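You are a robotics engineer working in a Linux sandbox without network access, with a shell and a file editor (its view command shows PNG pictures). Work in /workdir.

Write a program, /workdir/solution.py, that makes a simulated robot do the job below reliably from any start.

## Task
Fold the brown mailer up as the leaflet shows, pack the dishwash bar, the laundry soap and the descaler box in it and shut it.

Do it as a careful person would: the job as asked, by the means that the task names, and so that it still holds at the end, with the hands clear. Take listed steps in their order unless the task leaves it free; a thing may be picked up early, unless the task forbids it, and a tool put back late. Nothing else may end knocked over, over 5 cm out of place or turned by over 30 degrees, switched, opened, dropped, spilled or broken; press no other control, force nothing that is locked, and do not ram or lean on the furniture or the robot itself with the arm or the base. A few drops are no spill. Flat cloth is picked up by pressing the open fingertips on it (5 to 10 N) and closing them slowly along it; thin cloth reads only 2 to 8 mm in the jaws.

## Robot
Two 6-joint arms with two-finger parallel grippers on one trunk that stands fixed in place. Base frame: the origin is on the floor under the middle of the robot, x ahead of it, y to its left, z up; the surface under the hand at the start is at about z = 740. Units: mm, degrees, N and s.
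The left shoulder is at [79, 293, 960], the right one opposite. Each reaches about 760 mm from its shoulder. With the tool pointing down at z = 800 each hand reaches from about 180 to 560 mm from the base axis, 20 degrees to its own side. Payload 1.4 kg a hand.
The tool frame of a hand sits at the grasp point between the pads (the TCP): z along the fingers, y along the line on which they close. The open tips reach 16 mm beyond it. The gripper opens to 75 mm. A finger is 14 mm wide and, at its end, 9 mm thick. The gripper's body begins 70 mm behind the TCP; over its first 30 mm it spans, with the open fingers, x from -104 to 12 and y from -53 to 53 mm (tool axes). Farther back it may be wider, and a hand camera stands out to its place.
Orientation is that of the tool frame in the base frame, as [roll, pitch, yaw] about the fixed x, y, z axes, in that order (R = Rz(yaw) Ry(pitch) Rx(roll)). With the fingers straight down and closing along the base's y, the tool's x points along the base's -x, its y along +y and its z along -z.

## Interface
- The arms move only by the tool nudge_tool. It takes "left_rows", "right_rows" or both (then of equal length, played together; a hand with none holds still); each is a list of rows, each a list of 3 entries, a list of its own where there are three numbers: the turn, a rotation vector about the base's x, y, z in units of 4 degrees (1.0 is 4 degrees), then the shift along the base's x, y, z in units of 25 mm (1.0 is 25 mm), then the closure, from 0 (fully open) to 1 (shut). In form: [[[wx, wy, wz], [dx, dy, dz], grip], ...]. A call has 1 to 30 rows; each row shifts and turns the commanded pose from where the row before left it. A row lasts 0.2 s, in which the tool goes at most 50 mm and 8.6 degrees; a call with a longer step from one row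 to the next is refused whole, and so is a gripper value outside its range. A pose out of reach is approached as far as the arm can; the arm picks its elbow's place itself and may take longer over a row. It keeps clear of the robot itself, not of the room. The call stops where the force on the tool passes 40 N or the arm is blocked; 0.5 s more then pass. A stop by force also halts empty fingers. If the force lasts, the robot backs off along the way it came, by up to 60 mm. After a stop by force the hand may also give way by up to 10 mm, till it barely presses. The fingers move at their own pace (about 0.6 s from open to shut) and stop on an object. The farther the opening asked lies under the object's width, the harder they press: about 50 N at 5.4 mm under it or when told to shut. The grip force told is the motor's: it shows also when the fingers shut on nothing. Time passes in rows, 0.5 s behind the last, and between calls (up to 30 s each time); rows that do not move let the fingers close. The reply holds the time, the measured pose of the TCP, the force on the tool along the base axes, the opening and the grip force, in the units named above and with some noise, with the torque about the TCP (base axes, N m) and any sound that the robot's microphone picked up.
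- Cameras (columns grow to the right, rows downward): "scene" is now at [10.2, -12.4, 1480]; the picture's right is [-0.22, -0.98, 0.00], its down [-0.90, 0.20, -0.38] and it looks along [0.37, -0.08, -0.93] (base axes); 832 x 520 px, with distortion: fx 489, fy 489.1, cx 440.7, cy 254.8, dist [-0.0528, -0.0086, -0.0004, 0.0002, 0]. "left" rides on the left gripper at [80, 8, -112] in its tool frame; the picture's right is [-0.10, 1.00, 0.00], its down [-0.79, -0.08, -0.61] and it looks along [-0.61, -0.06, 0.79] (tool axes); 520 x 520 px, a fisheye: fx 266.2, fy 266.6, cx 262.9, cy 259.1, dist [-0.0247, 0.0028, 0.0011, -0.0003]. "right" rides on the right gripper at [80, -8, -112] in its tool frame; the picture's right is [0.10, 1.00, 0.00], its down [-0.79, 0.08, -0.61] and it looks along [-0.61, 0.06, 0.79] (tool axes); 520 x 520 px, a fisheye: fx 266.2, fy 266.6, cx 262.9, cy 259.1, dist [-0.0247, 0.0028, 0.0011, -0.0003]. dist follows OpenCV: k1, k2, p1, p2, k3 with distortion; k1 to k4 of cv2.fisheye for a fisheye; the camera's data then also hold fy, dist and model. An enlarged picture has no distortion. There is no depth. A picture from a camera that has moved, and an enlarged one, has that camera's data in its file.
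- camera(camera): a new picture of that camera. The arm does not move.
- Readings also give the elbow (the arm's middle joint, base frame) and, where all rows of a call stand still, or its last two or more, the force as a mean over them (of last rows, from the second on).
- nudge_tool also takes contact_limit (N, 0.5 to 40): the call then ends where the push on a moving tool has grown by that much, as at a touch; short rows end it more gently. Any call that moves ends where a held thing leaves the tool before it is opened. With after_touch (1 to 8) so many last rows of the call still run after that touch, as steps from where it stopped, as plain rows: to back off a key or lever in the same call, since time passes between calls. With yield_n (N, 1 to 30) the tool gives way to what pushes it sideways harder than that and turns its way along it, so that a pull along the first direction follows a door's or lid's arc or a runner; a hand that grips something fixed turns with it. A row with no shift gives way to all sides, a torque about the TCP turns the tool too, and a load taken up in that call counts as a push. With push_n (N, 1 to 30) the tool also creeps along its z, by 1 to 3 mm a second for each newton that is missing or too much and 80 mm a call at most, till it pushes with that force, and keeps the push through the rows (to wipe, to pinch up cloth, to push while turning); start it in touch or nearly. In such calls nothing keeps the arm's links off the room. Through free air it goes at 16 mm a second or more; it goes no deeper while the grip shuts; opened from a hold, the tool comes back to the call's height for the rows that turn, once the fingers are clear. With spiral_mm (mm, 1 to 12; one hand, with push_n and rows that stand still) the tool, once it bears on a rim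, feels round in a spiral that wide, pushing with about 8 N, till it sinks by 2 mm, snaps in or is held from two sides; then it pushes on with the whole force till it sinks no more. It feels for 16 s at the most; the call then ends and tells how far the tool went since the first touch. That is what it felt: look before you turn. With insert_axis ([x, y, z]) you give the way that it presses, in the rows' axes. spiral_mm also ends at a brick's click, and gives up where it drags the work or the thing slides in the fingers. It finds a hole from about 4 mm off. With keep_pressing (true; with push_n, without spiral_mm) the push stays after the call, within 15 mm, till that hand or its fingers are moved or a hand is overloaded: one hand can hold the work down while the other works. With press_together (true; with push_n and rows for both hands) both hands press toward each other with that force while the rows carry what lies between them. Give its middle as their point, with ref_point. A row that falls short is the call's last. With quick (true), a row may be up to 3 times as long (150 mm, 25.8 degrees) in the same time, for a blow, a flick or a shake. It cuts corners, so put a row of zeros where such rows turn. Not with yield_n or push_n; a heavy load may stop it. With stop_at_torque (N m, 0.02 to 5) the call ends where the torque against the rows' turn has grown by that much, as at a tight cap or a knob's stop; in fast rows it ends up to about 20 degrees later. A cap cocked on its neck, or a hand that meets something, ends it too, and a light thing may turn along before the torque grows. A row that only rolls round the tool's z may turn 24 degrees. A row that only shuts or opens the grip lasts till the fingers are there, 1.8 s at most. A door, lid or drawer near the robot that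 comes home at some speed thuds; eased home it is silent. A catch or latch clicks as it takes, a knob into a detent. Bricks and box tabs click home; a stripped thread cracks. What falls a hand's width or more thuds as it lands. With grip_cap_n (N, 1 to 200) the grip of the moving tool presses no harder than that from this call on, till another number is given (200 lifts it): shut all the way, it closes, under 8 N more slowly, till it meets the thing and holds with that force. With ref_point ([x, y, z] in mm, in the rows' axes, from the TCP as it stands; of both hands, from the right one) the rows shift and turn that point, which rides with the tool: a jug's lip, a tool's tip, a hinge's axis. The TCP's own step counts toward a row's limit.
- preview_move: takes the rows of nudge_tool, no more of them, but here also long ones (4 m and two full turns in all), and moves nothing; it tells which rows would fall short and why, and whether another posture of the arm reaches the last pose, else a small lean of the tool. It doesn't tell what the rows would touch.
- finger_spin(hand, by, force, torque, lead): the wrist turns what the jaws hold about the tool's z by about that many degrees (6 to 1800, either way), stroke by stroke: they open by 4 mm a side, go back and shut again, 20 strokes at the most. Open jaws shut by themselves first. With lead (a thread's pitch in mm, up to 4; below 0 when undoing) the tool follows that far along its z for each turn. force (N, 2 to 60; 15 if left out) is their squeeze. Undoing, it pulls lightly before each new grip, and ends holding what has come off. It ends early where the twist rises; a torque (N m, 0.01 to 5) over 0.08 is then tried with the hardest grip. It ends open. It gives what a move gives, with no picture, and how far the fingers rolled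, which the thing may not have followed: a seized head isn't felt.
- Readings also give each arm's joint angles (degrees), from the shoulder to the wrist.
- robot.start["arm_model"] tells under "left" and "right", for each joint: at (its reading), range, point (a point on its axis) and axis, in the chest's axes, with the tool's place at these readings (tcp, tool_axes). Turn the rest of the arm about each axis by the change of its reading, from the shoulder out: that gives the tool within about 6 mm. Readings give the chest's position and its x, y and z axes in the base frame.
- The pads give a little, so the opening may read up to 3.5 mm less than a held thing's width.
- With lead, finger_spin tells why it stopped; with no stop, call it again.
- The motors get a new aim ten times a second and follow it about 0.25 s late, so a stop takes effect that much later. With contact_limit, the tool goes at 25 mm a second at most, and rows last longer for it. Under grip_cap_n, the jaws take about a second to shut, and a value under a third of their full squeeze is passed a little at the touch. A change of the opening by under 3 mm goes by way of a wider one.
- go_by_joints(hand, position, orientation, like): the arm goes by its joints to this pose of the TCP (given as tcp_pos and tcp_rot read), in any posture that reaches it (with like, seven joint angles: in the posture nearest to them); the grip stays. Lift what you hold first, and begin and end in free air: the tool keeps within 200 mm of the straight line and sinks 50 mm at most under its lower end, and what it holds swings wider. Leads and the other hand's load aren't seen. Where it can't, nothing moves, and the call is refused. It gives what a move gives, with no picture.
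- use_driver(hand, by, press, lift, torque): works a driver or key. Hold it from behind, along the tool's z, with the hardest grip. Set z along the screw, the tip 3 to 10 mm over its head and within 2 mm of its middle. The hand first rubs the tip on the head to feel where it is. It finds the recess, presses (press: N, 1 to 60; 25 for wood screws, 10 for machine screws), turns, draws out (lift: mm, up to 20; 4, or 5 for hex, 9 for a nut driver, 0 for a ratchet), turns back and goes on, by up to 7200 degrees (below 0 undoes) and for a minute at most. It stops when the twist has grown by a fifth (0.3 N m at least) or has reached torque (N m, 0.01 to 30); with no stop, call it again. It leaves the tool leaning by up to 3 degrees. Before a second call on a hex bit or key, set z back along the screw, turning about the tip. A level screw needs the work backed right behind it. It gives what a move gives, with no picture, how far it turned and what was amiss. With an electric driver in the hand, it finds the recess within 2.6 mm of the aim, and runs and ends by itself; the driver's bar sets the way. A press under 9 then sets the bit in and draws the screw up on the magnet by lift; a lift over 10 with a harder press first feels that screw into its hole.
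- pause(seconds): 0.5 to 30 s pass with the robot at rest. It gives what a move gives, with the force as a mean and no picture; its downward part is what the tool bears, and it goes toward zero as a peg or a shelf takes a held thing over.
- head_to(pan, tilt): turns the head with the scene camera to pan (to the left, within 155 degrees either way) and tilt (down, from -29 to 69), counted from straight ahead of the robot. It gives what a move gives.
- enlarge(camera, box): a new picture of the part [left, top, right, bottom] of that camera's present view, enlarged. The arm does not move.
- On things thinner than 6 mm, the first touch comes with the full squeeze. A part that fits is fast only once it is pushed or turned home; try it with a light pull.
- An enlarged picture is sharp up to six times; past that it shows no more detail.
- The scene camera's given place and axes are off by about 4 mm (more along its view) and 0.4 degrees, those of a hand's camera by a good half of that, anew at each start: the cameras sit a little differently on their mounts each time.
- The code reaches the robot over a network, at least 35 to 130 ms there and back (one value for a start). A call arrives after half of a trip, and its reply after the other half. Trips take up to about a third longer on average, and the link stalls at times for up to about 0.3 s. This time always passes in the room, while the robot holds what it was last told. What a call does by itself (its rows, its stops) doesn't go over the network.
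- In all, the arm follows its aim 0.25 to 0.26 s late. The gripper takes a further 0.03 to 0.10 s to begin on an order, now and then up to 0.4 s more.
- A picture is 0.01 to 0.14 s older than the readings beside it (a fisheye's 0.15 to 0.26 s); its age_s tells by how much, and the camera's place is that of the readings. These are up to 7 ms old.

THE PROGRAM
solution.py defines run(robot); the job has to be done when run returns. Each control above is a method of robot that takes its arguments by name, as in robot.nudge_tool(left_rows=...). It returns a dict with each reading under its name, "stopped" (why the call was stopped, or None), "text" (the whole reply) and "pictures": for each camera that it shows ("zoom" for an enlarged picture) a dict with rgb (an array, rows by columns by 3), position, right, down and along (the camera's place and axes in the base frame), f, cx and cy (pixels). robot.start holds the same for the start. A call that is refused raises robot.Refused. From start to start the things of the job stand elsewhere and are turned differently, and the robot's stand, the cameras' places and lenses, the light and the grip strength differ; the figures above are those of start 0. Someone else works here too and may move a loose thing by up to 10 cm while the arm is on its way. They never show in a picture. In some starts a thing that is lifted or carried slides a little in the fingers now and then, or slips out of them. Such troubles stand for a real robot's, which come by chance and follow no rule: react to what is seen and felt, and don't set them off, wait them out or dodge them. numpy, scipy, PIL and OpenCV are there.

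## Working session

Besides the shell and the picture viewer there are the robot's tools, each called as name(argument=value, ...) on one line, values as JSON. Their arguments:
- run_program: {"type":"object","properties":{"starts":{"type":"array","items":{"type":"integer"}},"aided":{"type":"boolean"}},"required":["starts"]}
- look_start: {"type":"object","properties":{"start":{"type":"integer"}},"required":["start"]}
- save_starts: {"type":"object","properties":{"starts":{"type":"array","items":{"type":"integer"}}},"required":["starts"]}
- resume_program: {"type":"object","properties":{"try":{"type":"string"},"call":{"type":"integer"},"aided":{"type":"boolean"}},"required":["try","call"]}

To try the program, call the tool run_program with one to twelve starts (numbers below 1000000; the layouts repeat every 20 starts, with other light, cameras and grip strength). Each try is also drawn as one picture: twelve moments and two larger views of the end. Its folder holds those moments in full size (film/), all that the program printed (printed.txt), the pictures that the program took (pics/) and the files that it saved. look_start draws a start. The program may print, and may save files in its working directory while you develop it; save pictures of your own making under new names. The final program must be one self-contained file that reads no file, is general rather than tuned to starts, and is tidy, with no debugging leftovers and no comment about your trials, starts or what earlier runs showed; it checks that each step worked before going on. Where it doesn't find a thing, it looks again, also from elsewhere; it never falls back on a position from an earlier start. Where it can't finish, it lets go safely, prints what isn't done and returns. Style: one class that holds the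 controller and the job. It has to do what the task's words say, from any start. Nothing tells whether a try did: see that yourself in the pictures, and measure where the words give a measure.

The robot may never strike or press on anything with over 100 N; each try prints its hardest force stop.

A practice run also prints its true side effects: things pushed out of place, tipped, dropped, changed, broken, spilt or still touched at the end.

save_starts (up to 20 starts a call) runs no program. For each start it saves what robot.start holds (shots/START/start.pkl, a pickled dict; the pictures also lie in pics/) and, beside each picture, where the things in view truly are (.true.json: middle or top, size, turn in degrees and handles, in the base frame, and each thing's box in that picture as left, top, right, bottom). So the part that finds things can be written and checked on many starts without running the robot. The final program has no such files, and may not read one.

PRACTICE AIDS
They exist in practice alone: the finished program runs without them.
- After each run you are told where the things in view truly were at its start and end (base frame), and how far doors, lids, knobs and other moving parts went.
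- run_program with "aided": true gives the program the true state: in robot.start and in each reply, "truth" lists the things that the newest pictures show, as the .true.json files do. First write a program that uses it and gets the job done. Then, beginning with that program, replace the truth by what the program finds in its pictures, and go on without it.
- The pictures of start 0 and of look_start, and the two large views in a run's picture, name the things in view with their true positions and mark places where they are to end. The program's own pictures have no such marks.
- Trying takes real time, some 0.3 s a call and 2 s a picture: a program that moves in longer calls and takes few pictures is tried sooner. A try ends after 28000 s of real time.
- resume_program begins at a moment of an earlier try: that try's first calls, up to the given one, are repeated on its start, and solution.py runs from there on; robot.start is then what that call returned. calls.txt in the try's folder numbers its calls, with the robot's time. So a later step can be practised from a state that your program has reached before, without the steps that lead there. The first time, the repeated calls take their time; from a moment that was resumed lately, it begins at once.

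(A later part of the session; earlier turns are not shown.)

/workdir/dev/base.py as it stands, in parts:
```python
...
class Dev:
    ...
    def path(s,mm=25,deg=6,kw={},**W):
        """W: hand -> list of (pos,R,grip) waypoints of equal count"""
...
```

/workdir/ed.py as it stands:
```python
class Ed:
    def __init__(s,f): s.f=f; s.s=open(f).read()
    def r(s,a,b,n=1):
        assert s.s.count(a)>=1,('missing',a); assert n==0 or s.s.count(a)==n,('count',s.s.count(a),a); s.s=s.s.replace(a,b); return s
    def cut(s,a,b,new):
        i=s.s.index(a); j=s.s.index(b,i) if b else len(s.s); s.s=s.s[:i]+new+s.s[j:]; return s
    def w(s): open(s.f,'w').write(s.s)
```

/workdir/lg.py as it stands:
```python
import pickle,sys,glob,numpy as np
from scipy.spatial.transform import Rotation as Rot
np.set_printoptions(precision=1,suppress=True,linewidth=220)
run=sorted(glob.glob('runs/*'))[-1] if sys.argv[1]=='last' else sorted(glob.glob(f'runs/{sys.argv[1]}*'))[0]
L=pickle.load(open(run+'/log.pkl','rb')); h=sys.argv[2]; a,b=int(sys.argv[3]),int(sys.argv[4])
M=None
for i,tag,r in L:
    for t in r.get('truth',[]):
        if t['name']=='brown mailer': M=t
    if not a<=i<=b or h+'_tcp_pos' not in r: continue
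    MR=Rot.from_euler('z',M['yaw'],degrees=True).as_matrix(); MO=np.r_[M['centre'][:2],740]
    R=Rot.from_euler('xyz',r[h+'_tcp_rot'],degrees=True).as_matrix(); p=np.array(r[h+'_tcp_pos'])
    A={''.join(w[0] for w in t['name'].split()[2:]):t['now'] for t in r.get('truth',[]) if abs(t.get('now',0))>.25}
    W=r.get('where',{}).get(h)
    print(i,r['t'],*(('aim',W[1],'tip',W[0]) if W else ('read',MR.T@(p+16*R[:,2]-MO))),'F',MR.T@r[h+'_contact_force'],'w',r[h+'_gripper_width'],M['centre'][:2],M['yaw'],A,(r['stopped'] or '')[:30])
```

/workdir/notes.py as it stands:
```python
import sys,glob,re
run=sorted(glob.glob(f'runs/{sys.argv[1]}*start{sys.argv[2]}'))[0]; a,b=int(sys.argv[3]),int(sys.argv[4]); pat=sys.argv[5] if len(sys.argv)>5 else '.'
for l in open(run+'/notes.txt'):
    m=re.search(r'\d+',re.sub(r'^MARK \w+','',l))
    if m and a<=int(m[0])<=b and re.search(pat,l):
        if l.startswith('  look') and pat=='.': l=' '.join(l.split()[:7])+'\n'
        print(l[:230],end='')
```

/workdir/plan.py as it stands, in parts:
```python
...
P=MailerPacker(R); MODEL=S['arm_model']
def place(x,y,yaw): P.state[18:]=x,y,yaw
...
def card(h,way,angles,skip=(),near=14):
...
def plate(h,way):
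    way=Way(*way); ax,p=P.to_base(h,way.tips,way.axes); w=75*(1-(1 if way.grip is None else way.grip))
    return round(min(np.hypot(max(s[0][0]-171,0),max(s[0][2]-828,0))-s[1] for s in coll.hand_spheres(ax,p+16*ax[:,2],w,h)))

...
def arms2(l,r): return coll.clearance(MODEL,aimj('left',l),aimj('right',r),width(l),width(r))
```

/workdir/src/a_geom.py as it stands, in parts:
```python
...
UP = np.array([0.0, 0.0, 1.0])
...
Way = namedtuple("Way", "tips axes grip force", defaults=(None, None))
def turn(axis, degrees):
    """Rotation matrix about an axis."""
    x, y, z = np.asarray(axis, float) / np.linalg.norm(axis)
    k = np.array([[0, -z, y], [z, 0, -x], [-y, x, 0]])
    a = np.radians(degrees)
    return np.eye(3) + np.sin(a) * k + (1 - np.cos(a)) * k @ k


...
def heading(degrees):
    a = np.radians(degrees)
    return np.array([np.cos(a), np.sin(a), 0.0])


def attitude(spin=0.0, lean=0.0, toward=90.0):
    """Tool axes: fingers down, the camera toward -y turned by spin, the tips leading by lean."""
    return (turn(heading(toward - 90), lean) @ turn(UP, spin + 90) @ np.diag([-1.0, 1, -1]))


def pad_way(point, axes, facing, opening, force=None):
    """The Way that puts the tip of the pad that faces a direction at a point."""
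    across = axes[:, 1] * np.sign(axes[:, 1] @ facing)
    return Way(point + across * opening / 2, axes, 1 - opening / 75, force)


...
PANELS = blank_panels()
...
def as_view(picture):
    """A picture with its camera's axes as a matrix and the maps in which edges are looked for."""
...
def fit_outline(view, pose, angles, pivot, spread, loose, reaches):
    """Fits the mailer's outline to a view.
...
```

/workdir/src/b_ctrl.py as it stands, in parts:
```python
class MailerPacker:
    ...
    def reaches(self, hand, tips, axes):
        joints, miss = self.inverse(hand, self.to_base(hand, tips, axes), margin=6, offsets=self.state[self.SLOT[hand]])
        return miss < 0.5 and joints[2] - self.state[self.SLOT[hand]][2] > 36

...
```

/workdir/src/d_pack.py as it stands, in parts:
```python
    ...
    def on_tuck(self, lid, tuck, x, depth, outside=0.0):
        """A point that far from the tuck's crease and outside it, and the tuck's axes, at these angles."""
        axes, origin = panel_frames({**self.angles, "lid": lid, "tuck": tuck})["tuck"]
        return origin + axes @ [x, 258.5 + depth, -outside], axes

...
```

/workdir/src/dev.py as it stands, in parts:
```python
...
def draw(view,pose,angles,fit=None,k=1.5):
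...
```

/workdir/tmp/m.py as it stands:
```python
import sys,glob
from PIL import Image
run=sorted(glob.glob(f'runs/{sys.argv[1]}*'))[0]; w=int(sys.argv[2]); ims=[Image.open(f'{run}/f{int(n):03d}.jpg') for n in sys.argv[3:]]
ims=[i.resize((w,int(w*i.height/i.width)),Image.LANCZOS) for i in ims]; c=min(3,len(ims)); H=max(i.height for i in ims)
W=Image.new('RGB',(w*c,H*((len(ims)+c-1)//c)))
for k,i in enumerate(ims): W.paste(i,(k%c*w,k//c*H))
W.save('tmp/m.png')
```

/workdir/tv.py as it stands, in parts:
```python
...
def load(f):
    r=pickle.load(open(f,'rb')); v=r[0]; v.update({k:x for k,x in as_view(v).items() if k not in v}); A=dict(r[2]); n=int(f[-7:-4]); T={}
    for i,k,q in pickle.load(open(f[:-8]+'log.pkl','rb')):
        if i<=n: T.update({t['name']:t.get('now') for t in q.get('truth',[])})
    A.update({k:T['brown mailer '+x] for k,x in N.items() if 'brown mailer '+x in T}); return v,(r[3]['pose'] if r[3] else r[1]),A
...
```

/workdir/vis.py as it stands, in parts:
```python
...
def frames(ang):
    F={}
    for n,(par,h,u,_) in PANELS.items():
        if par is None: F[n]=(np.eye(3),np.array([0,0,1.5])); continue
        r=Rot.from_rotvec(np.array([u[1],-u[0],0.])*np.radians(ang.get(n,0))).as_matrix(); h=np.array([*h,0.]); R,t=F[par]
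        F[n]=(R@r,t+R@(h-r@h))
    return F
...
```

```bash
cd /workdir && python3 notes.py 114 4 414 500 | grep -v '  look' | cut -c1-150 | head -40; echo; python3 notes.py 114 4 214 228 | cut -c1-130; python3 notes.py 114 0 188 202 | cut -c1-130; echo; python3 lg.py 114_start1 right 163 175 | cut -c1-150; python3 lg.py 114_start1 left 163 175 | cut -c1-150
```

```text
look 414 scene 414 0.64 M 353,-80,-114
MARK left 414 bw=88 lbe=90 l=-69 llw=92 rfe=90 rwt=91 riw=89 row=90 rbe=90 rlw=89 fw=86 tf=-1 low=90 lwt=93 liw=87 lfe=90 M=(363,-75,-113,0)
416 lie -268,-7,23 -265,-67,16 -213,-168,15 
418 seen (array([281.8, 186.3, 752. ]), 81.02737426757812) 0 l:-217,-170,53 lag-3,-2,0 F0,0,1 w67.2 
423 took l:-215,-174,9 lag-1,0,1 F0,0,1 w47.2 
look 427 left 381 0.83 M 353,-83,-114
427 over l:53,-6,111 lag0,-2,1 F-2,-4,-2 w47.2 l=-70
428 follow [ 1.  2. -0.] l:55,-5,74 lag-1,-2,3 F1,0,0 w47.2 
431 down l:55,-4,18 lag-1,-1,0 F2,1,0 w47.2 
436 lie -271,-5,22 -268,-66,16 57,-1,90 M=(361,-77,-113,0)
438 seen (array([398.4, 190.4, 752. ]), 80.53767395019531) 0 l:-266,-64,54 lag2,1,2 F0,-1,1 w67.3 
443 took l:-268,-70,20 lag0,-3,5 F0,0,6 w0.0 
447 seen (array([419. , 189.8, 752. ]), 80.53767395019531) 0 l:-270,-68,55 lag-1,-1,3 F0,0,2 w68.0 
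449 seen (array([419.1, 190.2, 752. ]), 80.83765411376953) 0 l:-276,-47,53 lag0,1,0 F1,-4,0 w68.0 
454 took l:-276,-49,19 lag1,-1,4 F1,0,17 w0.1 
458 seen (array([445.9, 186.3, 752. ]), 79.2156982421875) 0 l:-276,-48,52 lag0,0,0 F0,-1,2 w67.8 
460 seen (array([447. , 186.6, 752. ]), 79.50852966308594) 0 l:-283,-23,52 lag1,-1,-1 F0,-2,0 w67.8 
465 took l:-283,-24,20 lag1,-3,3 F0,-1,6 w0.0 
469 seen (array([465.7, 183.6, 752. ]), 81.57302856445312) 0 l:-285,-20,55 lag-1,1,2 F0,0,0 w67.7 
474 took l:-290,-4,21 lag-1,-1,3 F0,3,2 w0.0 
478 seen (array([476.5, 180.4, 752. ]), 83.1572265625) 0 l:-291,-3,57 lag-2,0,4 F-1,0,1 w67.7 
483 took l:-291,9,21 lag-1,1,3 F1,1,-1 w0.0 
487 seen (array([480.8, 180.6, 752. ]), 83.41805267333984) 0 l:-291,8,57 lag0,0,5 F0,0,1 w66.9 
492 took l:-293,12,21 lag-1,0,2 F1,-1,0 w0.4 
494 ! the laundry soap c l:-292,11,64 lag0,-1,0 F0,-1,-1 w67.0 r:398,69,245 lag-1,-2,0 F-1,0,1 w37.9 
look 500 scene 412 0.63 M 352,-81,-114

look 214 scene 535 0.85 M 369,-162,-102
MARK lfe 214 bw=69 lbe=-9 l=-71 llw=93 rfe=-10 rbe=-10 rlw=89 fw=79 tf=-1 lfe=91 M=(378,-159,-102,0)
219 press 0.4 r:58,-33,2 lag-12,-2,7 F0,-1,16 w0.2 
look 221 left 306 0.78 M 370,-167,-103
223 follow [-3.  3.  0.] l:-148,84,23 lag2,3,-1 F1,6,0 w0.0 bw=83 lbe=11
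224 follow [-0. -0.  0.] l:-147,63,33 lag-1,3,-1 F0,4,0 w0.0 bw=93 lbe=21
225 follow [ 10. -12.   0.] l:-138,55,40 lag-13,12,-3 F-4,5,-1 w0.0 bw=95 lbe=31 low=-1 M=(378,-158,-102,0)
226 follow [  8. -10.  -0.] l:-136,53,42 lag-16,17,-1 F-6,5,1 w0.0 lbe=33 lwt=1
227 follow [ 6. -8. -0.] l:-135,51,42 lag-19,21,-1 F-7,7,3 w0.0 lbe=35 M=(378,-159,-102,0)
227 ! the left hand is h l:-135,51,42 lag-19,21,-1 F-7,7,3 w0.0 r:53,-35,2 lag-12,-2,7 F1,-1,20 w0.2 
look 188 scene 529 0.87 M 358,-167,-102
MARK lfe 188 bw=69 lbe=-7 l=-68 fw=82 rbe=-7 llw=94 rfe=-12 rlw=90 tf=-1 lfe=92 M=(358,-168,-103,0)
193 press 0.8 r:57,-34,3 lag-13,-2,7 F2,-1,18 w0.0 
look 195 left 282 0.78 M 361,-174,-102
197 follow [-2.  4.  0.] l:-148,81,23 lag1,2,-1 F2,5,-2 w0.0 bw=82 lbe=11
198 follow [-1. -1.  0.] l:-146,62,32 lag-1,2,-2 F-1,5,-2 w0.0 bw=91 lbe=21
199 follow [  8. -10.   0.] l:-136,52,38 lag-11,9,-5 F-7,1,0 w0.0 bw=94 lbe=34
200 follow [ 7. -9.  0.] l:-135,51,40 lag-15,14,-3 F-6,7,0 w0.0 bw=95 low=-1 lwt=1
201 follow [ 7. -8.  0.] l:-134,50,40 lag-19,18,-3 F-7,7,1 w0.0 low=-2
201 ! the left hand is h l:-134,50,40 lag-19,18,-3 F-7,7,1 w0.0 r:52,-37,3 lag-13,-3,7 F1,0,20 w0.0 

163 233.1 aim [32. 18. 17.] tip [29.6 19.3 19.8] F [-1.4  1.   1.3] w 0.0 [359.0, -150.0] -100.0 {'bw': 70.2, 'rbe': -6.9, 'fw': 26.6, 'l': -67.8, 'rl
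164 234.1 aim [32. 18. -0.] tip [29.4 18.7  4.5] F [ 2.  -1.5 11. ] w 0.0 [359.0, -150.0] -100.0 {'bw': 70.2, 'rbe': -6.9, 'fw': 26.6, 'l': -67.8, 'rl
165 235.1 aim [45.  -2.9 -1.4] tip [31.  16.4  4.1] F [-2.1  3.7 10.2] w 0.0 [359.0, -150.0] -100.0 {'bw': 70.2, 'rbe': -6.9, 'fw': 26.6, 'l': -67.8, 
166 236.6 read [33.8 13.3  1.9] F [-0.4  3.3 17. ] w 0.0 [359.0, -150.0] -100.0 {'bw': 70.2, 'rbe': -6.9, 'fw': 26.6, 'l': -67.8, 'rlw': 89.9, 'low': 
167 240.4 aim [45.  -2.9 -4. ] tip [30.8 15.5  3.3] F [ 0.5  3.6 17.4] w 0.0 [359.0, -150.0] -100.0 {'bw': 70.2, 'lfe': 1.2, 'fw': 26.6, 'rbe': -6.9, 
169 241.7 aim [43.4 -1.7 -4. ] tip [29.3 16.8  3.3] F [-0.5  3.7 18.2] w 0.0 [359.0, -150.0] -100.0 {'lfe': 1.2, 'bw': 70.2, 'fw': 26.5, 'rbe': -6.9, 
170 243.5 read [30.9 13.6  5.2] F [-0.8  1.5  1.8] w 0.0 [361.0, -148.0] -101.0 {'lfe': 1.1, 'fw': 26.5, 'bw': 69.0, 'rbe': -6.9, 'l': -68.1, 'rlw': 8
171 245.8 read [32.  12.8  4.1] F [-0.   2.9  8. ] w 0.0 [364.0, -147.0] -103.0 {'fw': 39.7, 'lfe': 1.0, 'bw': 68.6, 'row': 0.6, 'rbe': -6.9, 'l': -68
172 248.6 aim [43.4 -1.7 -4. ] tip [28.2 13.9  2.1] F [-1.7  3.6 23.4] w 0.0 [365.0, -147.0] -103.0 {'fw': 134.4, 'bw': 68.6, 'lfe': -0.3, 'rfe': -0.4
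173 250.8 read [35.8  7.2  0.6] F [-0.1  4.  22.7] w 0.0 [365.0, -147.0] -103.0 {'fw': 142.9, 'bw': 68.6, 'lfe': -17.4, 'rfe': -17.4, 'rbe': -6.9, 'lb
174 251.6 aim [43.4 -1.7 -4. ] tip [28.2 14.   2. ] F [-0.4  3.3 21.7] w 0.0 [365.0, -147.0] -103.0 {'fw': 145.2, 'bw': 68.6, 'lfe': -22.6, 'rfe': -22
175 252.4 aim [43.4 -1.7 -4. ] tip [28.2 14.   2. ] F [-1.5  3.4 22.1] w 0.0 [365.0, -147.0] -103.0 {'fw': 146.8, 'bw': 68.6, 'lfe': -27.7, 'rfe': -27
163 233.1 aim [-604.9 -197.6  241. ] tip [-605.6 -195.1  241.7] F [ 1.3 -0.9 -0.7] w 0.1 [359.0, -150.0] -100.0 {'bw': 70.2, 'rbe': -6.9, 'fw': 26.6, 
164 234.1 aim [-604.9 -197.6  241. ] tip [-605.6 -195.1  241.7] F [0.9 0.1 0. ] w 0.1 [359.0, -150.0] -100.0 {'bw': 70.2, 'rbe': -6.9, 'fw': 26.6, 'l'
165 235.1 aim [-604.9 -197.6  241. ] tip [-605.7 -195.   241.8] F [ 0.4 -1.3 -0.7] w 0.1 [359.0, -150.0] -100.0 {'bw': 70.2, 'rbe': -6.9, 'fw': 26.6, 
166 236.6 read [-605.7 -194.4  244.8] F [-0.2 -0.7 -0.2] w 0.1 [359.0, -150.0] -100.0 {'bw': 70.2, 'rbe': -6.9, 'fw': 26.6, 'l': -67.8, 'rlw': 89.9, '
167 240.4 aim [-65.  -94.7  71.4] tip [-65.  -93.3  71.4] F [-0.6 -1.2  2.1] w 75.1 [359.0, -150.0] -100.0 {'bw': 70.2, 'lfe': 1.2, 'fw': 26.6, 'rbe':
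169 241.7 aim [-65.  -94.9  11.1] tip [-64.5 -93.3  12.4] F [-2.3 -0.8  0.6] w 75.1 [359.0, -150.0] -100.0 {'lfe': 1.2, 'bw': 70.2, 'fw': 26.5, 'rbe':
170 243.5 read [-52.3 -88.7  22. ] F [0.8 0.5 0.5] w 66.7 [361.0, -148.0] -101.0 {'lfe': 1.1, 'fw': 26.5, 'bw': 69.0, 'rbe': -6.9, 'l': -68.1, 'rlw': 
171 245.8 read [-49.8 -87.2  37. ] F [-1.9 -3.1 -0.4] w 51.3 [364.0, -147.0] -103.0 {'fw': 39.7, 'lfe': 1.0, 'bw': 68.6, 'row': 0.6, 'rbe': -6.9, 'l':
172 248.6 aim [-69.2  -8.   42.4] tip [-63.1  -8.4  43.3] F [-1.5 -6.5  2.8] w 32.5 [365.0, -147.0] -103.0 {'fw': 134.4, 'bw': 68.6, 'lfe': -0.3, 'rfe
173 250.8 read [-47.9 -13.2  45.5] F [-3.  -7.2  9.4] w 32.5 [365.0, -147.0] -103.0 {'fw': 142.9, 'bw': 68.6, 'lfe': -17.4, 'rfe': -17.4, 'rbe': -6.9,
174 251.6 aim [-69.3  -3.9  28.5] tip [-62.4  -3.1  35.5] F [-5.  -6.9 11.7] w 32.5 [365.0, -147.0] -103.0 {'fw': 145.2, 'bw': 68.6, 'lfe': -22.6, 'rf
175 252.4 aim [-69.3  -3.3  26.5] tip [-62.7  -2.2  34.5] F [-4.1 -6.6 11.5] w 32.5 [365.0, -147.0] -103.0 {'fw': 146.8, 'bw': 68.6, 'lfe': -27.7, 'rf
```

View /workdir/runs/114_start4/film.png

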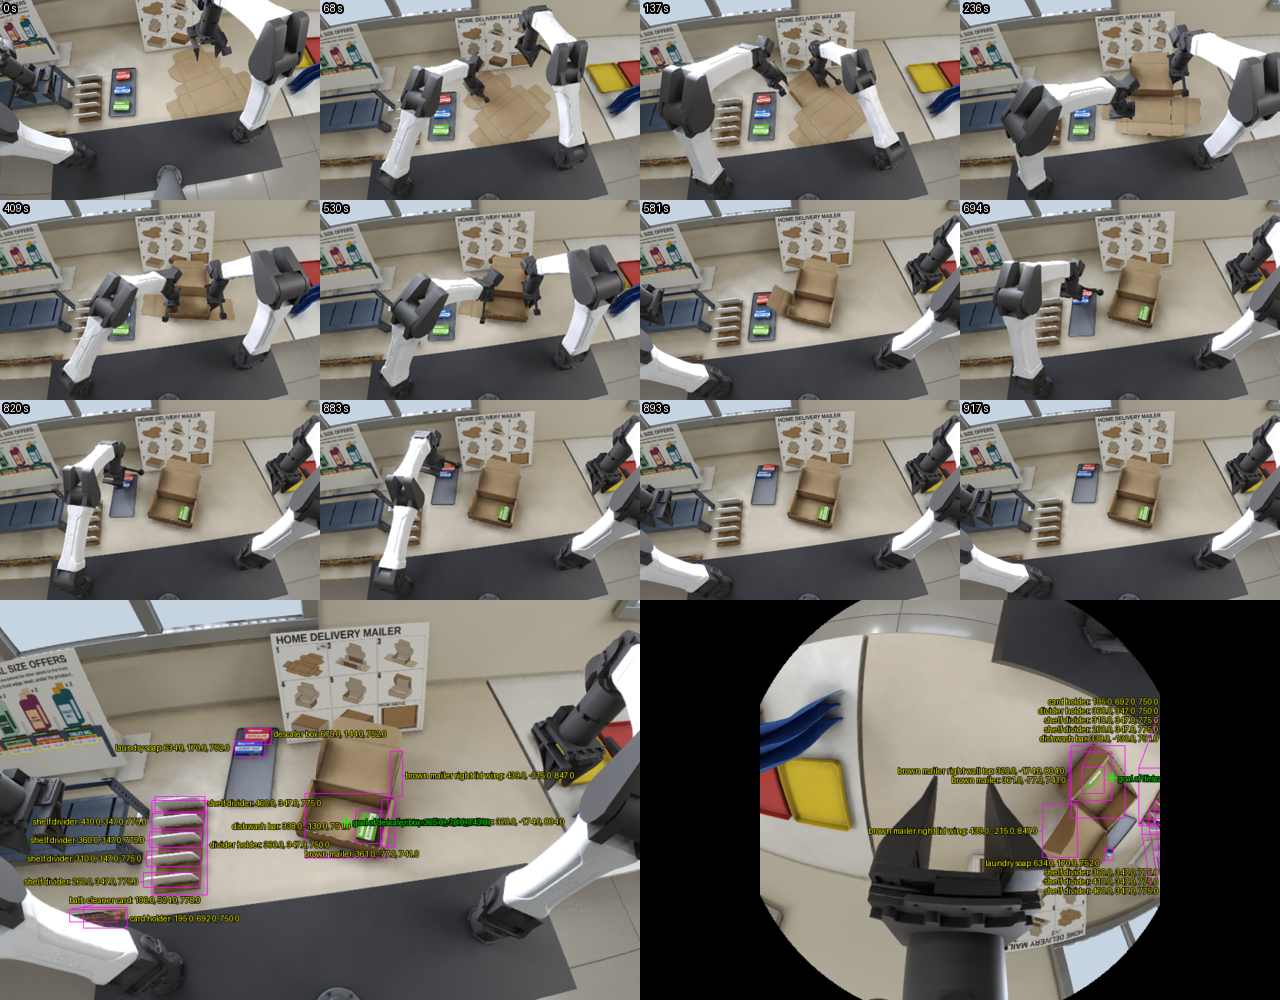

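```bash
cd /workdir && cat > tmp/mv.py <<'E'
import pickle,sys,glob,numpy as np
# true moves of everything but the mailer's panels
for run in sorted(glob.glob(f'runs/{sys.argv[1]}*')):
  last={}; print(run[5:],end=': '); hi=int(sys.argv[2]) if len(sys.argv)>2 else 9999
  for i,k,r in pickle.load(open(run+'/log.pkl','rb')):
    for t in r.get('truth',[]):
        n=t['name']
        if n.startswith('brown mailer') or 'centre' not in t or 'divider' in n or i>hi: continue
        p=np.array(t['centre'])
        if n in last and np.abs(p-last[n]).max()>5 and p[2]<760 and (len(sys.argv)>3 or p[1]>40): print(i,n[:6],last[n][:2].astype(int),'>',p[:2].astype(int),t.get('yaw'),end=' | ')
        if n not in last or np.abs(p-last[n]).max()>5: last[n]=p
  print()
E
python3 tmp/mv.py 114 470; python3 tmp/mv.py 113
```

```text
114_start0: 442 dishwa [530 202] > [536 203] 94.0 | 444 dishwa [535 203] > [543 191] 99.0 | 
114_start1: 
114_start2: 304 descal [402 225] > [402 231] 96.0 | 385 pickin [486 230] > [488 236] 92.0 | 
114_start4: 388 laundr [377 180] > [404 194] -99.0 | 443 laundr [404 194] > [424 192] -98.0 | 443 descal [462 173] > [470 170] -98.0 | 454 laundr [424 192] > [436 191] -99.0 | 454 descal [470 170] > [481 169] -99.0 | 456 laundr [436 191] > [451 189] -99.0 | 456 descal [481 169] > [495 166] -99.0 | 456 pickin [377 180] > [392 178] -95.0 | 465 laundr [451 189] > [458 188] -98.0 | 465 descal [495 166] > [503 165] -98.0 | 465 pickin [392 178] > [398 178] -95.0 | 467 laundr [458 188] > [470 186] -97.0 | 467 descal [503 165] > [514 164] -97.0 | 467 pickin [398 178] > [410 176] -95.0 | 
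113_start0: 496 dishwa [530 202] > [520 200] 95.0 | 496 pickin [446 189] > [434 187] 98.0 | 
113_start1: 
113_start2: 
113_start3: 
```

```bash
cd /workdir && python3 notes.py 114 4 236 256 'follow|ear' | cut -c1-130; python3 notes.py 114 4 280 300 'follow|ear' | cut -c1-130;  python3 notes.py 114 1 204 224 'follow|ear' | cut -c1-130; python3 notes.py 114 2 200 220 'follow|ear' | cut -c1-130; grep -h 'look 221 \|look 195 ' runs/114_start[04]/notes.txt; python3 tmp/m.py 114_start4 700 221
```

```text
245 follow [-2.  4.  0.] l:-147,61,30 lag-1,1,-2 F1,7,-2 w0.0 bw=88 lbe=29
246 follow [ 0. -1.  0.] l:-137,47,35 lag-3,2,-3 F1,5,-1 w0.0 bw=91 lbe=50
247 follow [ 0. -3.  0.] l:-120,39,38 lag-5,1,-3 F1,6,-1 w0.0 bw=89 lbe=88
248 follow [ 2. -4.  0.] l:-104,37,40 lag-6,1,-3 F-4,-4,0 w0.0 bw=85 lbe=120
249 follow [-1. -2. -0.] l:-83,40,41 lag-3,0,-1 F-3,-3,1 w0.0 bw=76 lbe=142
250 follow [ 1.  0. -0.] l:-71,49,37 lag-3,-2,-1 F-2,-2,0 w0.0 bw=70 lbe=157
250 left back ear l:-71,49,37 lag-3,-2,-1 F-2,-2,0 w0.0 
253 left back ear l:-104,30,99 lag0,-1,-1 F0,-2,-1 w0.0 bw=69 lbe=94
289 follow [-3.  5.  0.] r:153,81,24 lag5,2,0 F0,3,-2 w0.2 bw=79 lbe=87 rbe=12
290 follow [-1. -2. -0.] r:148,64,34 lag6,4,0 F0,4,-1 w0.2 bw=89 rbe=21
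291 follow [-1. -3. -0.] r:131,47,41 lag8,3,-1 F1,2,0 w0.2 bw=92 rbe=57
292 follow [-1. -4. -0.] r:110,41,44 lag9,2,-1 F2,3,0 w0.2 bw=89 rbe=102
293 follow [-1. -2. -0.] r:88,43,44 lag8,0,0 F1,1,1 w0.2 bw=81 rbe=135
294 follow [-1. -2. -0.] r:72,55,38 lag8,-1,-1 F2,-2,1 w0.2 bw=69 rbe=156
294 right back ear r:72,55,38 lag8,-1,-1 F2,-2,1 w0.2 
297 right back ear r:113,36,99 lag0,0,0 F0,0,0 w0.2 rbe=92
213 follow [0. 3. 0.] l:-151,83,24 lag-1,3,0 F0,-1,-1 w0.0 lbe=11 bw=82
214 follow [-0. -1. -0.] l:-146,63,35 lag-3,3,0 F0,5,-1 w0.0 lbe=21 bw=91
215 follow [ 2. -2.  0.] l:-129,46,41 lag-6,2,-2 F0,4,-2 w0.0 lbe=59 bw=92
216 follow [ 2. -3.  0.] l:-109,41,44 lag-8,2,-3 F-3,0,-1 w0.0 lbe=103 bw=88
217 follow [-1. -2. -0.] l:-86,44,45 lag-5,0,-1 F-3,-2,1 w0.0 lbe=137 bw=77
218 follow [ 0. -2. -0.] l:-71,56,41 lag-4,0,1 F-3,-3,2 w0.0 lbe=155 bw=67
218 left back ear l:-71,56,41 lag-4,0,1 F-3,-3,2 w0.0 
221 left back ear l:-106,36,99 lag-2,-1,-1 F0,0,-2 w0.0 lbe=92
209 follow [1. 2. 0.] l:-152,83,22 lag-2,3,-2 F-1,5,0 w0.0 bw=80 lbe=12
210 follow [ 2. -2.  0.] l:-149,63,32 lag-6,4,-3 F-2,0,0 w0.0 bw=90 lbe=21
211 follow [ 2. -3.  0.] l:-130,47,40 lag-9,4,-3 F0,3,0 w0.0 bw=89 lbe=60
212 follow [ 1. -5.  0.] l:-109,44,44 lag-9,5,-2 F-1,3,-1 w0.0 bw=84 lbe=105
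213 follow [-0. -1. -0.] l:-87,43,44 lag-8,1,-1 F-2,-2,0 w0.0 bw=77 lbe=136
214 follow [-1. -2. -0.] l:-70,56,39 lag-6,2,-1 F-3,-2,0 w0.0 bw=66 lbe=157
214 left back ear l:-70,56,39 lag-6,2,-1 F-3,-2,0 w0.0 
217 left back ear l:-105,40,97 lag0,0,0 F0,1,0 w0.0 lbe=94
  look 195 left 282 0.78 M 361,-174,-102 rw=90 lw=95 b=69 l=-68 lbe=-7 rbe=-8 f=82 lfe=91 rfe=-11
  look 221 left 306 0.78 M 370,-167,-103 rw=90 lw=93 b=68 l=-70 lbe=-10 rbe=-12 f=79 lfe=90 rfe=-9
```

```bash
cd /workdir && cat > tmp/p3.py <<'E'
import sys; sys.path.insert(0,'/workdir')
from plan import *
P.angles={'back':86,'front':86,'left wing':93,'right wing':93,'left outer':90,'right outer':90,'left top':88,'right top':88,'left inner':92,'right inner':92}
for pl in ((345,-75,-113),(335,-55,-121),(350,-85,-106)):
  place(*pl); print(pl)
  for roll in (-15,-25):
    tool=turn([0,1,0],roll)@attitude(-90,24,90)
    def way(l,t):
        p,a=P.on_tuck(l,t,0,35,1.5); return pad_way(p,tool,heading(90),55,3*a[:,2])
    L=[way(*a) for a in((45,86),(57,109),(72,105))]
    print(' roll',roll,'reach',[P.reaches('left',*w[:2]) for w in L+[way(-4,68)]],'plate',[plate('left',w) for w in L])
    for x,side,lean in((0,15,10),(0,25,10),(20,25,10),(0,30,15),(0,35,5)):
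        ax=turn([0,1,0],side)@attitude(90,lean,270); st=np.array([x,82,0.])
        R=[Way(st+z*UP-z*ax[:,2]*[1,1,0]*k,ax,1.) for z,k in((150,0),(80,0),(120,1))]; Rs=Way(st,ax,1.,np.array([0,-4,-12]))
        print('   ',x,side,lean,[int(P.reaches('right',*w[:2])) for w in R+[Rs]],[arms2(L[0],r)[0] for r in R],[arms2(l,Rs)[0] for l in L],card('right',Rs,{**P.angles,'lid':45,'tuck':86})[::2])
E
python3 tmp/p3.py; python3 notes.py 114 1 494 622 | grep -v follow | cut -c1-170 | head -40
```

```text
(345, -75, -113)
 roll -15 reach [np.True_, np.True_, np.True_, np.True_] plate [134, 112, 86]
    0 15 10 [1, 1, 1, 1] [59, 47, 75] [37, 46, 41] (2, 'back')
    0 25 10 [1, 1, 1, 1] [57, 48, 77] [43, 39, 39] (1, 'lid')
    20 25 10 [1, 1, 1, 1] [59, 49, 78] [51, 36, 39] (1, 'lid')
    0 30 15 [1, 1, 1, 1] [64, 56, 97] [57, 46, 48] (5, 'lid')
    0 35 5 [1, 1, 1, 1] [49, 41, 62] [38, 26, 29] (-11, 'lid')
 roll -25 reach [np.True_, np.True_, np.True_, np.True_] plate [137, 118, 94]
    0 15 10 [1, 1, 1, 1] [57, 48, 75] [41, 44, 40] (2, 'back')
    0 25 10 [1, 1, 1, 1] [58, 48, 77] [52, 38, 38] (1, 'lid')
    20 25 10 [1, 1, 1, 1] [60, 49, 79] [53, 34, 39] (1, 'lid')
    0 30 15 [1, 1, 1, 1] [65, 58, 98] [60, 44, 48] (5, 'lid')
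    0 35 5 [1, 1, 1, 1] [50, 41, 63] [46, 25, 28] (-11, 'lid')
(335, -55, -121)
 roll -15 reach [np.True_, np.True_, np.True_, np.True_] plate [127, 104, 77]
    0 15 10 [1, 1, 1, 1] [59, 46, 75] [51, 46, 41] (2, 'back')
    0 25 10 [1, 1, 1, 1] [57, 48, 77] [55, 40, 39] (1, 'lid')
    20 25 10 [1, 1, 1, 1] [59, 49, 78] [56, 36, 40] (1, 'lid')
    0 30 15 [1, 1, 1, 1] [64, 56, 97] [63, 46, 48] (5, 'lid')
    0 35 5 [1, 1, 1, 1] [49, 41, 62] [41, 27, 29] (-11, 'lid')
 roll -25 reach [np.True_, np.True_, np.True_, np.True_] plate [131, 111, 86]
    0 15 10 [1, 1, 1, 1] [57, 48, 75] [55, 45, 40] (2, 'back')
    0 25 10 [1, 1, 1, 1] [58, 48, 77] [56, 39, 38] (1, 'lid')
    20 25 10 [1, 1, 1, 1] [59, 49, 78] [54, 35, 39] (1, 'lid')
    0 30 15 [1, 1, 1, 1] [65, 58, 97] [61, 44, 48] (5, 'lid')
    0 35 5 [1, 1, 1, 1] [50, 41, 63] [48, 26, 28] (-11, 'lid')
(350, -85, -106)
 roll -15 reach [np.True_, np.True_, np.True_, np.True_] plate [138, 118, 92]
    0 15 10 [1, 1, 1, 1] [54, 37, 68] [26, 32, 41] (2, 'back')
    0 25 10 [1, 1, 1, 1] [57, 48, 77] [34, 39, 39] (1, 'lid')
    20 25 10 [1, 1, 1, 1] [59, 49, 78] [42, 36, 40] (1, 'lid')
    0 30 15 [1, 1, 1, 1] [64, 57, 97] [46, 46, 49] (5, 'lid')
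    0 35 5 [1, 1, 1, 1] [49, 41, 62] [33, 25, 29] (-11, 'lid')
 roll -25 reach [np.True_, np.True_, np.True_, np.True_] plate [139, 121, 97]
    0 15 10 [1, 1, 1, 1] [58, 48, 75] [29, 43, 40] (2, 'back')
    0 25 10 [1, 1, 1, 1] [58, 48, 78] [42, 38, 38] (1, 'lid')
    20 25 10 [1, 1, 1, 1] [60, 50, 79] [53, 34, 40] (1, 'lid')
    0 30 15 [1, 1, 1, 1] [65, 58, 98] [57, 45, 49] (5, 'lid')
    0 35 5 [1, 1, 1, 1] [50, 41, 63] [45, 24, 29] (-11, 'lid')
look 494 scene 489 0.85 M 340,-79,-111
MARK tuck 494 liw=88 lbe=90 lwt=91 bw=88 low=90 llw=93 l=-2 lfe=90 fw=85 tf=68 riw=87 rwt=92 rbe=90 row=90 rlw=90 rfe=90 M=(337,-81,-111,0)
look 497 left 343 0.86 M 343,-80,-111
498 on l:-2,72,220 lag1,1,0 F2,2,2 w55.4 tf=83
507 ! the right hand was l:-2,-27,144 lag1,-3,-2 F1,0,2 w55.4 r:0,82,14 lag0,0,0 F0,0,0 w0.1 
look 516 scene 549 0.84 M 366,-51,-120
look 517 scene 571 0.87 M 366,-51,-121
inspect 517 seen/true {'lid': (6, 50)}
look 520 left 317 0.84 M 369,-50,-120
521 on l:-4,44,214 lag-1,1,1 F1,3,2 w55.4 l=9 tf=79 M=(363,-52,-121,0)
530 stop r:0,78,4 lag-10,10,6 F0,1,5 w0.1 M=(364,-52,-121,0)
537 shut l:0,-49,72 lag1,16,7 F-1,1,5 w75.0 l=78 tf=94 M=(361,-51,-120,0)
538 shut l:-2,-51,69 lag-1,13,5 F-1,-1,1 w75.0 l=83 tf=92
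539 shut l:-3,-52,65 lag-2,10,4 F-1,-2,3 w74.9 l=88 tf=90
540 shut l:-4,-53,60 lag-3,5,3 F-1,-2,2 w74.8 l=94 tf=85
541 press 8.8 l:-4,-50,56 lag-3,8,8 F0,-5,17 w74.7 bw=85 l=97 tf=82
542 shut l:-4,-50,56 lag-3,8,8 F-1,-5,16 w74.7 
543 free l:-5,-49,108 lag-1,1,-2 F1,0,-1 w74.8 riw=88
look 548 scene 287 0.66 M 359,-49,-120
look 549 scene 350 0.69 M 359,-49,-120
look 550 scene 274 0.63 M 359,-49,-120
inspect 550 seen/true {'right wing': (75, 90), 'back': (90, 85), 'lid': (28, 97), 'front': (96, 85)}
look 553 left 263 0.63 M 361,-51,-120
554 on l:-2,-4,186 lag1,-1,1 F-1,0,1 w54.6 M=(357,-50,-120,0)
563 stop r:1,80,3 lag-9,12,6 F-2,2,11 w0.1 
573 shut l:0,-64,66 lag1,0,1 F1,0,0 w74.9 
574 shut l:0,-64,65 lag1,0,1 F0,-2,0 w74.9 
575 shut l:-1,-62,64 lag0,-1,2 F1,1,0 w74.9 
576 shut l:-1,-60,60 lag0,-2,3 F0,-4,3 w74.8 
577 press 5.5 l:-1,-60,58 lag0,-2,6 F-1,-6,17 w74.5 
578 shut l:-1,-60,58 lag0,-1,6 F0,-5,17 w74.5 
579 free l:-1,-60,108 lag0,-1,-2 F1,1,-1 w74.8 
look 584 scene 316 0.63 M 359,-51,-120
look 585 scene 329 0.62 M 356,-49,-120
look 586 scene 282 0.60 M 356,-48,-120
inspect 586 seen/true {'right wing': (74, 90), 'back': (90, 85), 'lid': (28, 97), 'front': (96, 85)}
look 589 left 270 0.57 M 357,-50,-120
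590 on l:-5,-1,187 lag-2,1,1 F0,-1,1 w54.8 M=(353,-49,-121,0)
599 stop r:2,78,3 lag-8,10,6 F0,2,12 w0.1 M=(352,-48,-121,0)
609 shut l:-2,-63,66 lag-1,1,1 F-1,-2,0 w74.5 
```

```bash
cd /workdir && cat > tmp/h2.py <<'E'
import sys; sys.path.insert(0,'/workdir')
from plan import *
exec(open('src/dev.py').read().split('def draw')[1].split('KEEP')[0].join(['def draw','']))
ims=[]
for run,n in (('114_start1',548),('114_start1',549),('113_start3',621)):
    v,p,A,fit,T,M=pickle.load(open(f'runs/{run}/v{n:03d}.pkl','rb')); v=as_view(dict(v,right=v['axes'][:,0],down=v['axes'][:,1],along=v['axes'][:,2]))
    for AA in (A,T):
        f=fit_outline(v,fit['pose'],AA,v['position'],np.diag([5,5,5,.5,.5,.5])**2,{k:5. for k in('lid','front','tuck')},(12,8,5,3,3,3))
        print(n,f['found'],round(f['share'],2),{k:'%d/%d'%(f['good'][f['names']==k].sum(),(f['names']==k).sum()) for k in set(f['names'])},{k:round(f['angles'][k]) for k in('back','lid','front','tuck')})
    print('  chosen',fit['found'],round(fit['share'],2),round(fit['angles']['lid']))
    if n!=549:
        im=draw(v,f['pose'],{},f,1.0) if 0 else np.array(v['rgb']).copy()
        for q,g in zip(f['pixels'],f['good']): cv2.circle(im,tuple(np.round(q).astype(int).tolist()),2,(0,255,255) if g else (255,0,0),-1)
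        ims.append(im)
cv2.imwrite('tmp/m.png',np.hstack(ims)[...,::-1])
E
python3 tmp/h2.py
```

```text
548 299 0.52 {np.str_('lid'): '23/66', np.str_('left front ear'): '5/13', np.str_('right wing'): '21/24', np.str_('right outer'): '5/39', np.str_('left inner'): '18/25', np.str_('right front ear'): '0/1', np.str_('left outer'): '35/37', np.str_('right top'): '19/49', np.str_('floor'): '35/70', np.str_('back'): '1/44', np.str_('tuck'): '40/46', np.str_('left wing'): '24/24', np.str_('right inner'): '0/26', np.str_('left top'): '25/25', np.str_('front'): '48/57'} {'back': 90, 'lid': 88, 'front': 85, 'tuck': 89}
548 247 0.53 {np.str_('lid'): '57/66', np.str_('left front ear'): '6/6', np.str_('right wing'): '20/24', np.str_('right outer'): '1/38', np.str_('left back ear'): '4/5', np.str_('left inner'): '19/25', np.str_('right front ear'): '2/7', np.str_('left outer'): '33/34', np.str_('right top'): '1/50', np.str_('floor'): '30/31', np.str_('back'): '41/46', np.str_('tuck'): '2/57', np.str_('left wing'): '23/24', np.str_('right inner'): '0/25', np.str_('right back ear'): '0/8', np.str_('left top'): '2/25', np.str_('front'): '6/12'} {'back': 85, 'lid': 93, 'front': 85, 'tuck': 0}
  chosen 287 0.66 28
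549 358 0.71 {np.str_('lid'): '33/41', np.str_('left front ear'): '3/13', np.str_('right wing'): '8/8', np.str_('right outer'): '34/58', np.str_('left inner'): '12/12', np.str_('right front ear'): '4/17', np.str_('left outer'): '20/27', np.str_('right top'): '21/40', np.str_('floor'): '69/71', np.str_('back'): '3/7', np.str_('tuck'): '32/95', np.str_('left wing'): '0/2', np.str_('right inner'): '26/26', np.str_('left top'): '3/23', np.str_('front'): '90/107'} {'back': 90, 'lid': 28, 'front': 95, 'tuck': 74}
549 309 0.7 {np.str_('lid'): '41/41', np.str_('left front ear'): '15/17', np.str_('right wing'): '23/24', np.str_('right outer'): '29/41', np.str_('left back ear'): '10/12', np.str_('left inner'): '24/25', np.str_('right front ear'): '4/8', np.str_('left outer'): '21/34', np.str_('right top'): '14/25', np.str_('floor'): '30/31', np.str_('back'): '43/46', np.str_('tuck'): '1/52', np.str_('left wing'): '13/24', np.str_('right inner'): '18/29', np.str_('right back ear'): '0/2', np.str_('left top'): '12/25', np.str_('front'): '11/14'} {'back': 85, 'lid': 96, 'front': 84, 'tuck': 0}
  chosen 350 0.69 28
621 286 0.56 {np.str_('lid'): '39/39', np.str_('left front ear'): '13/25', np.str_('right wing'): '0/12', np.str_('right outer'): '9/25', np.str_('left back ear'): '3/3', np.str_('left inner'): '12/27', np.str_('right front ear'): '2/17', np.str_('left outer'): '31/42', np.str_('right top'): '13/25', np.str_('floor'): '20/58', np.str_('back'): '43/46', np.str_('tuck'): '37/37', np.str_('left wing'): '11/24', np.str_('right inner'): '0/26', np.str_('right back ear'): '3/27', np.str_('left top'): '0/25', np.str_('front'): '50/60'} {'back': 91, 'lid': 92, 'front': 89, 'tuck': 93}
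621 267 0.63 {np.str_('lid'): '64/67', np.str_('left front ear'): '4/8', np.str_('right wing'): '23/24', np.str_('right outer'): '37/42', np.str_('left inner'): '12/25', np.str_('right front ear'): '1/1', np.str_('left outer'): '36/37', np.str_('right top'): '2/49', np.str_('floor'): '3/3', np.str_('back'): '40/42', np.str_('tuck'): '2/56', np.str_('left wing'): '24/24', np.str_('right inner'): '2/26', np.str_('right back ear'): '0/1', np.str_('left top'): '11/25', np.str_('front'): '6/12'} {'back': 90, 'lid': 87, 'front': 83, 'tuck': 0}
  chosen 326 0.59 92
```

View /workdir/tmp/m.png

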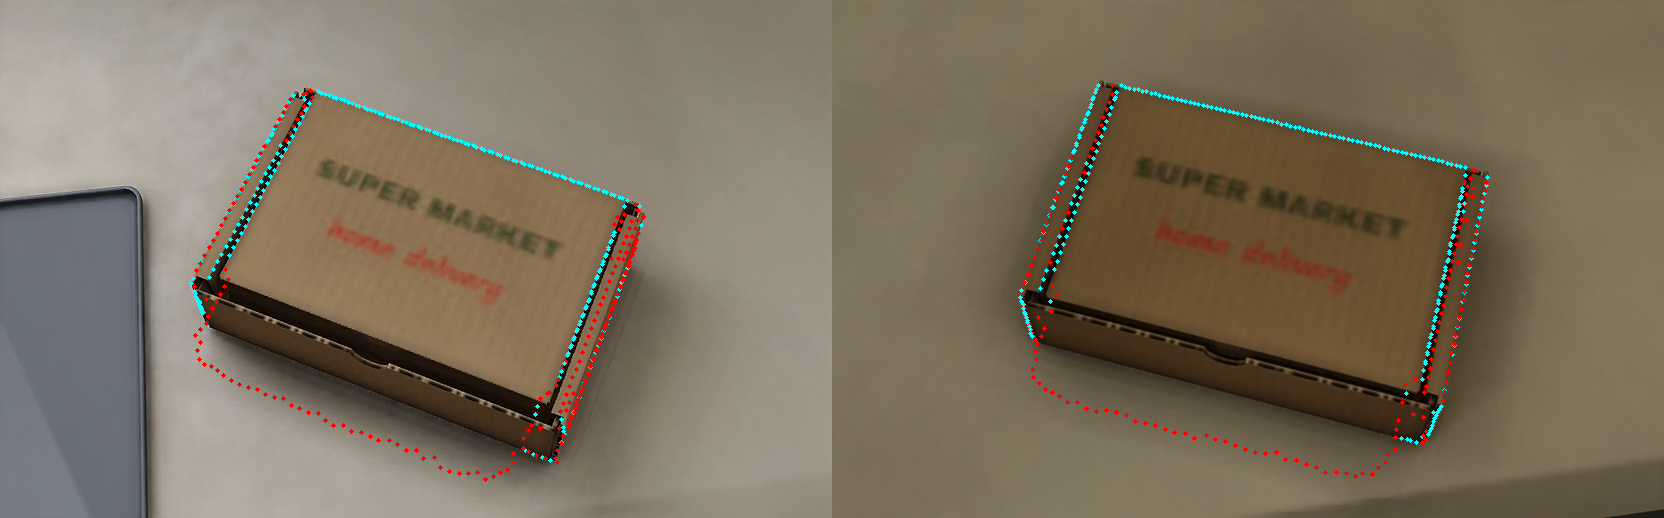

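```bash
cd /workdir && cat > tmp/e.py <<'E'
from ed import Ed
Ed('src/dev.py').r("'tuck':'tuck'}","'tuck':'tuck flap'}").w()
Ed('src/a_geom.py').r('''def visible_edges(view, pose, angles):''','''def enclosed(name, angles):
    """Whether a panel has gone out of sight, inside a rolled wall or the shut box."""
    if name.endswith("ear"):
        return angles.get(f"{name.split()[0]} inner", 0) > 80
    return name.endswith(("wing", "tuck")) and angles.get("lid", 0) > 82


def visible_edges(view, pose, angles):''').r('''    for name, (axes, origin) in frames.items():
        parent, crease, out, _ = PANELS[name]
''','''    for name, (axes, origin) in frames.items():
        if enclosed(name, angles):
            continue
        parent, crease, out, _ = PANELS[name]
''').w()
E
PYTHONPATH=. python3 tmp/e.py; cat > tmp/h2.py <<'E'
import sys; sys.path.insert(0,'/workdir')
from plan import *
def load(run,n,f=None):
    v,p,A,fit,T,M=pickle.load(open(f'runs/{run}/v{n:03d}.pkl','rb')); v=dict(v,right=v['axes'][:,0],down=v['axes'][:,1],along=v['axes'][:,2])
    if f:
        k=f/v['f']; v['rgb']=cv2.resize(v['rgb'],None,fx=k,fy=k,interpolation=cv2.INTER_AREA); v['f']=f; v['cx']=(v['cx']+.5)*k-.5; v['cy']=(v['cy']+.5)*k-.5; v.pop('fy',None)
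    return as_view(v),p,A,fit,T
for run,n,truth in (('114_start1',548,'shut'),('114_start1',584,'shut'),('113_start3',621,'shut'),('113_start0',623,'22'),('113_start3',579,'77'),('114_start1',516,'50'),('114_start4',414,'open'),('114_start0',393,'open')):
  for f in (None,850):
    v,p,A,fit,T=load(run,n,f); out=[]
    B={**T,'back':89,'front':86}
    for lid,tuck in ((91,89),(75,95),(50,75),(22,70)) if truth!='open' else ((-69,0),):
        r=max((fit_outline(v,fit['pose'],{**B,'lid':lid,'tuck':tuck},v['position'],np.diag([8,8,5,.5,.5,1.5])**2,{'lid':7.,'tuck':7.,'front':3.,'back':3.},R) for R in((12,8,5,3,3,3),(36,26,18,12,8,5,3,3))),key=lambda f:f['found']*f['share'])
        out.append('%d: %d %.2f'%(r['angles']['lid'],r['found'],r['share']))
    print(run,n,truth,round(v['f']),out)
E
python3 tmp/h2.py
```

```text
114_start1 548 shut 1361 ['86: 287 0.71', '69: 341 0.62', '54: 328 0.61', '22: 214 0.40']
114_start1 548 shut 850 ['88: 337 0.81', '74: 421 0.79', '55: 355 0.69', '22: 245 0.51']
114_start1 584 shut 1361 ['84: 293 0.74', '76: 318 0.68', '58: 300 0.58', '26: 255 0.55']
114_start1 584 shut 850 ['88: 336 0.81', '74: 395 0.74', '55: 340 0.66', '20: 250 0.52']
113_start3 621 shut 1436 ['81: 305 0.63', '78: 290 0.63', '47: 325 0.61', '22: 208 0.41']
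113_start3 621 shut 850 ['88: 349 0.94', '78: 385 0.87', '55: 404 0.83', '29: 343 0.84']
113_start0 623 22 1373 ['91: 290 0.62', '81: 306 0.56', '75: 296 0.50', '21: 335 0.70']
113_start0 623 22 850 ['88: 321 0.75', '74: 378 0.68', '71: 344 0.63', '21: 395 0.89']
113_start3 579 77 1425 ['86: 236 0.66', '76: 314 0.65', '45: 305 0.61', '21: 191 0.40']
113_start3 579 77 850 ['88: 335 0.92', '75: 439 0.88', '45: 418 0.80', '29: 300 0.82']
114_start1 516 50 408 ['91: 338 0.79', '81: 369 0.73', '65: 368 0.71', '25: 368 0.79']
114_start1 516 50 850 ['93: 320 0.71', '82: 294 0.69', '32: 342 0.71', '24: 343 0.70']
114_start4 414 open 926 ['-68: 402 0.64']
114_start4 414 open 850 ['-68: 415 0.65']
114_start0 393 open 949 ['-66: 468 0.72']
114_start0 393 open 850 ['-67: 478 0.74']
```

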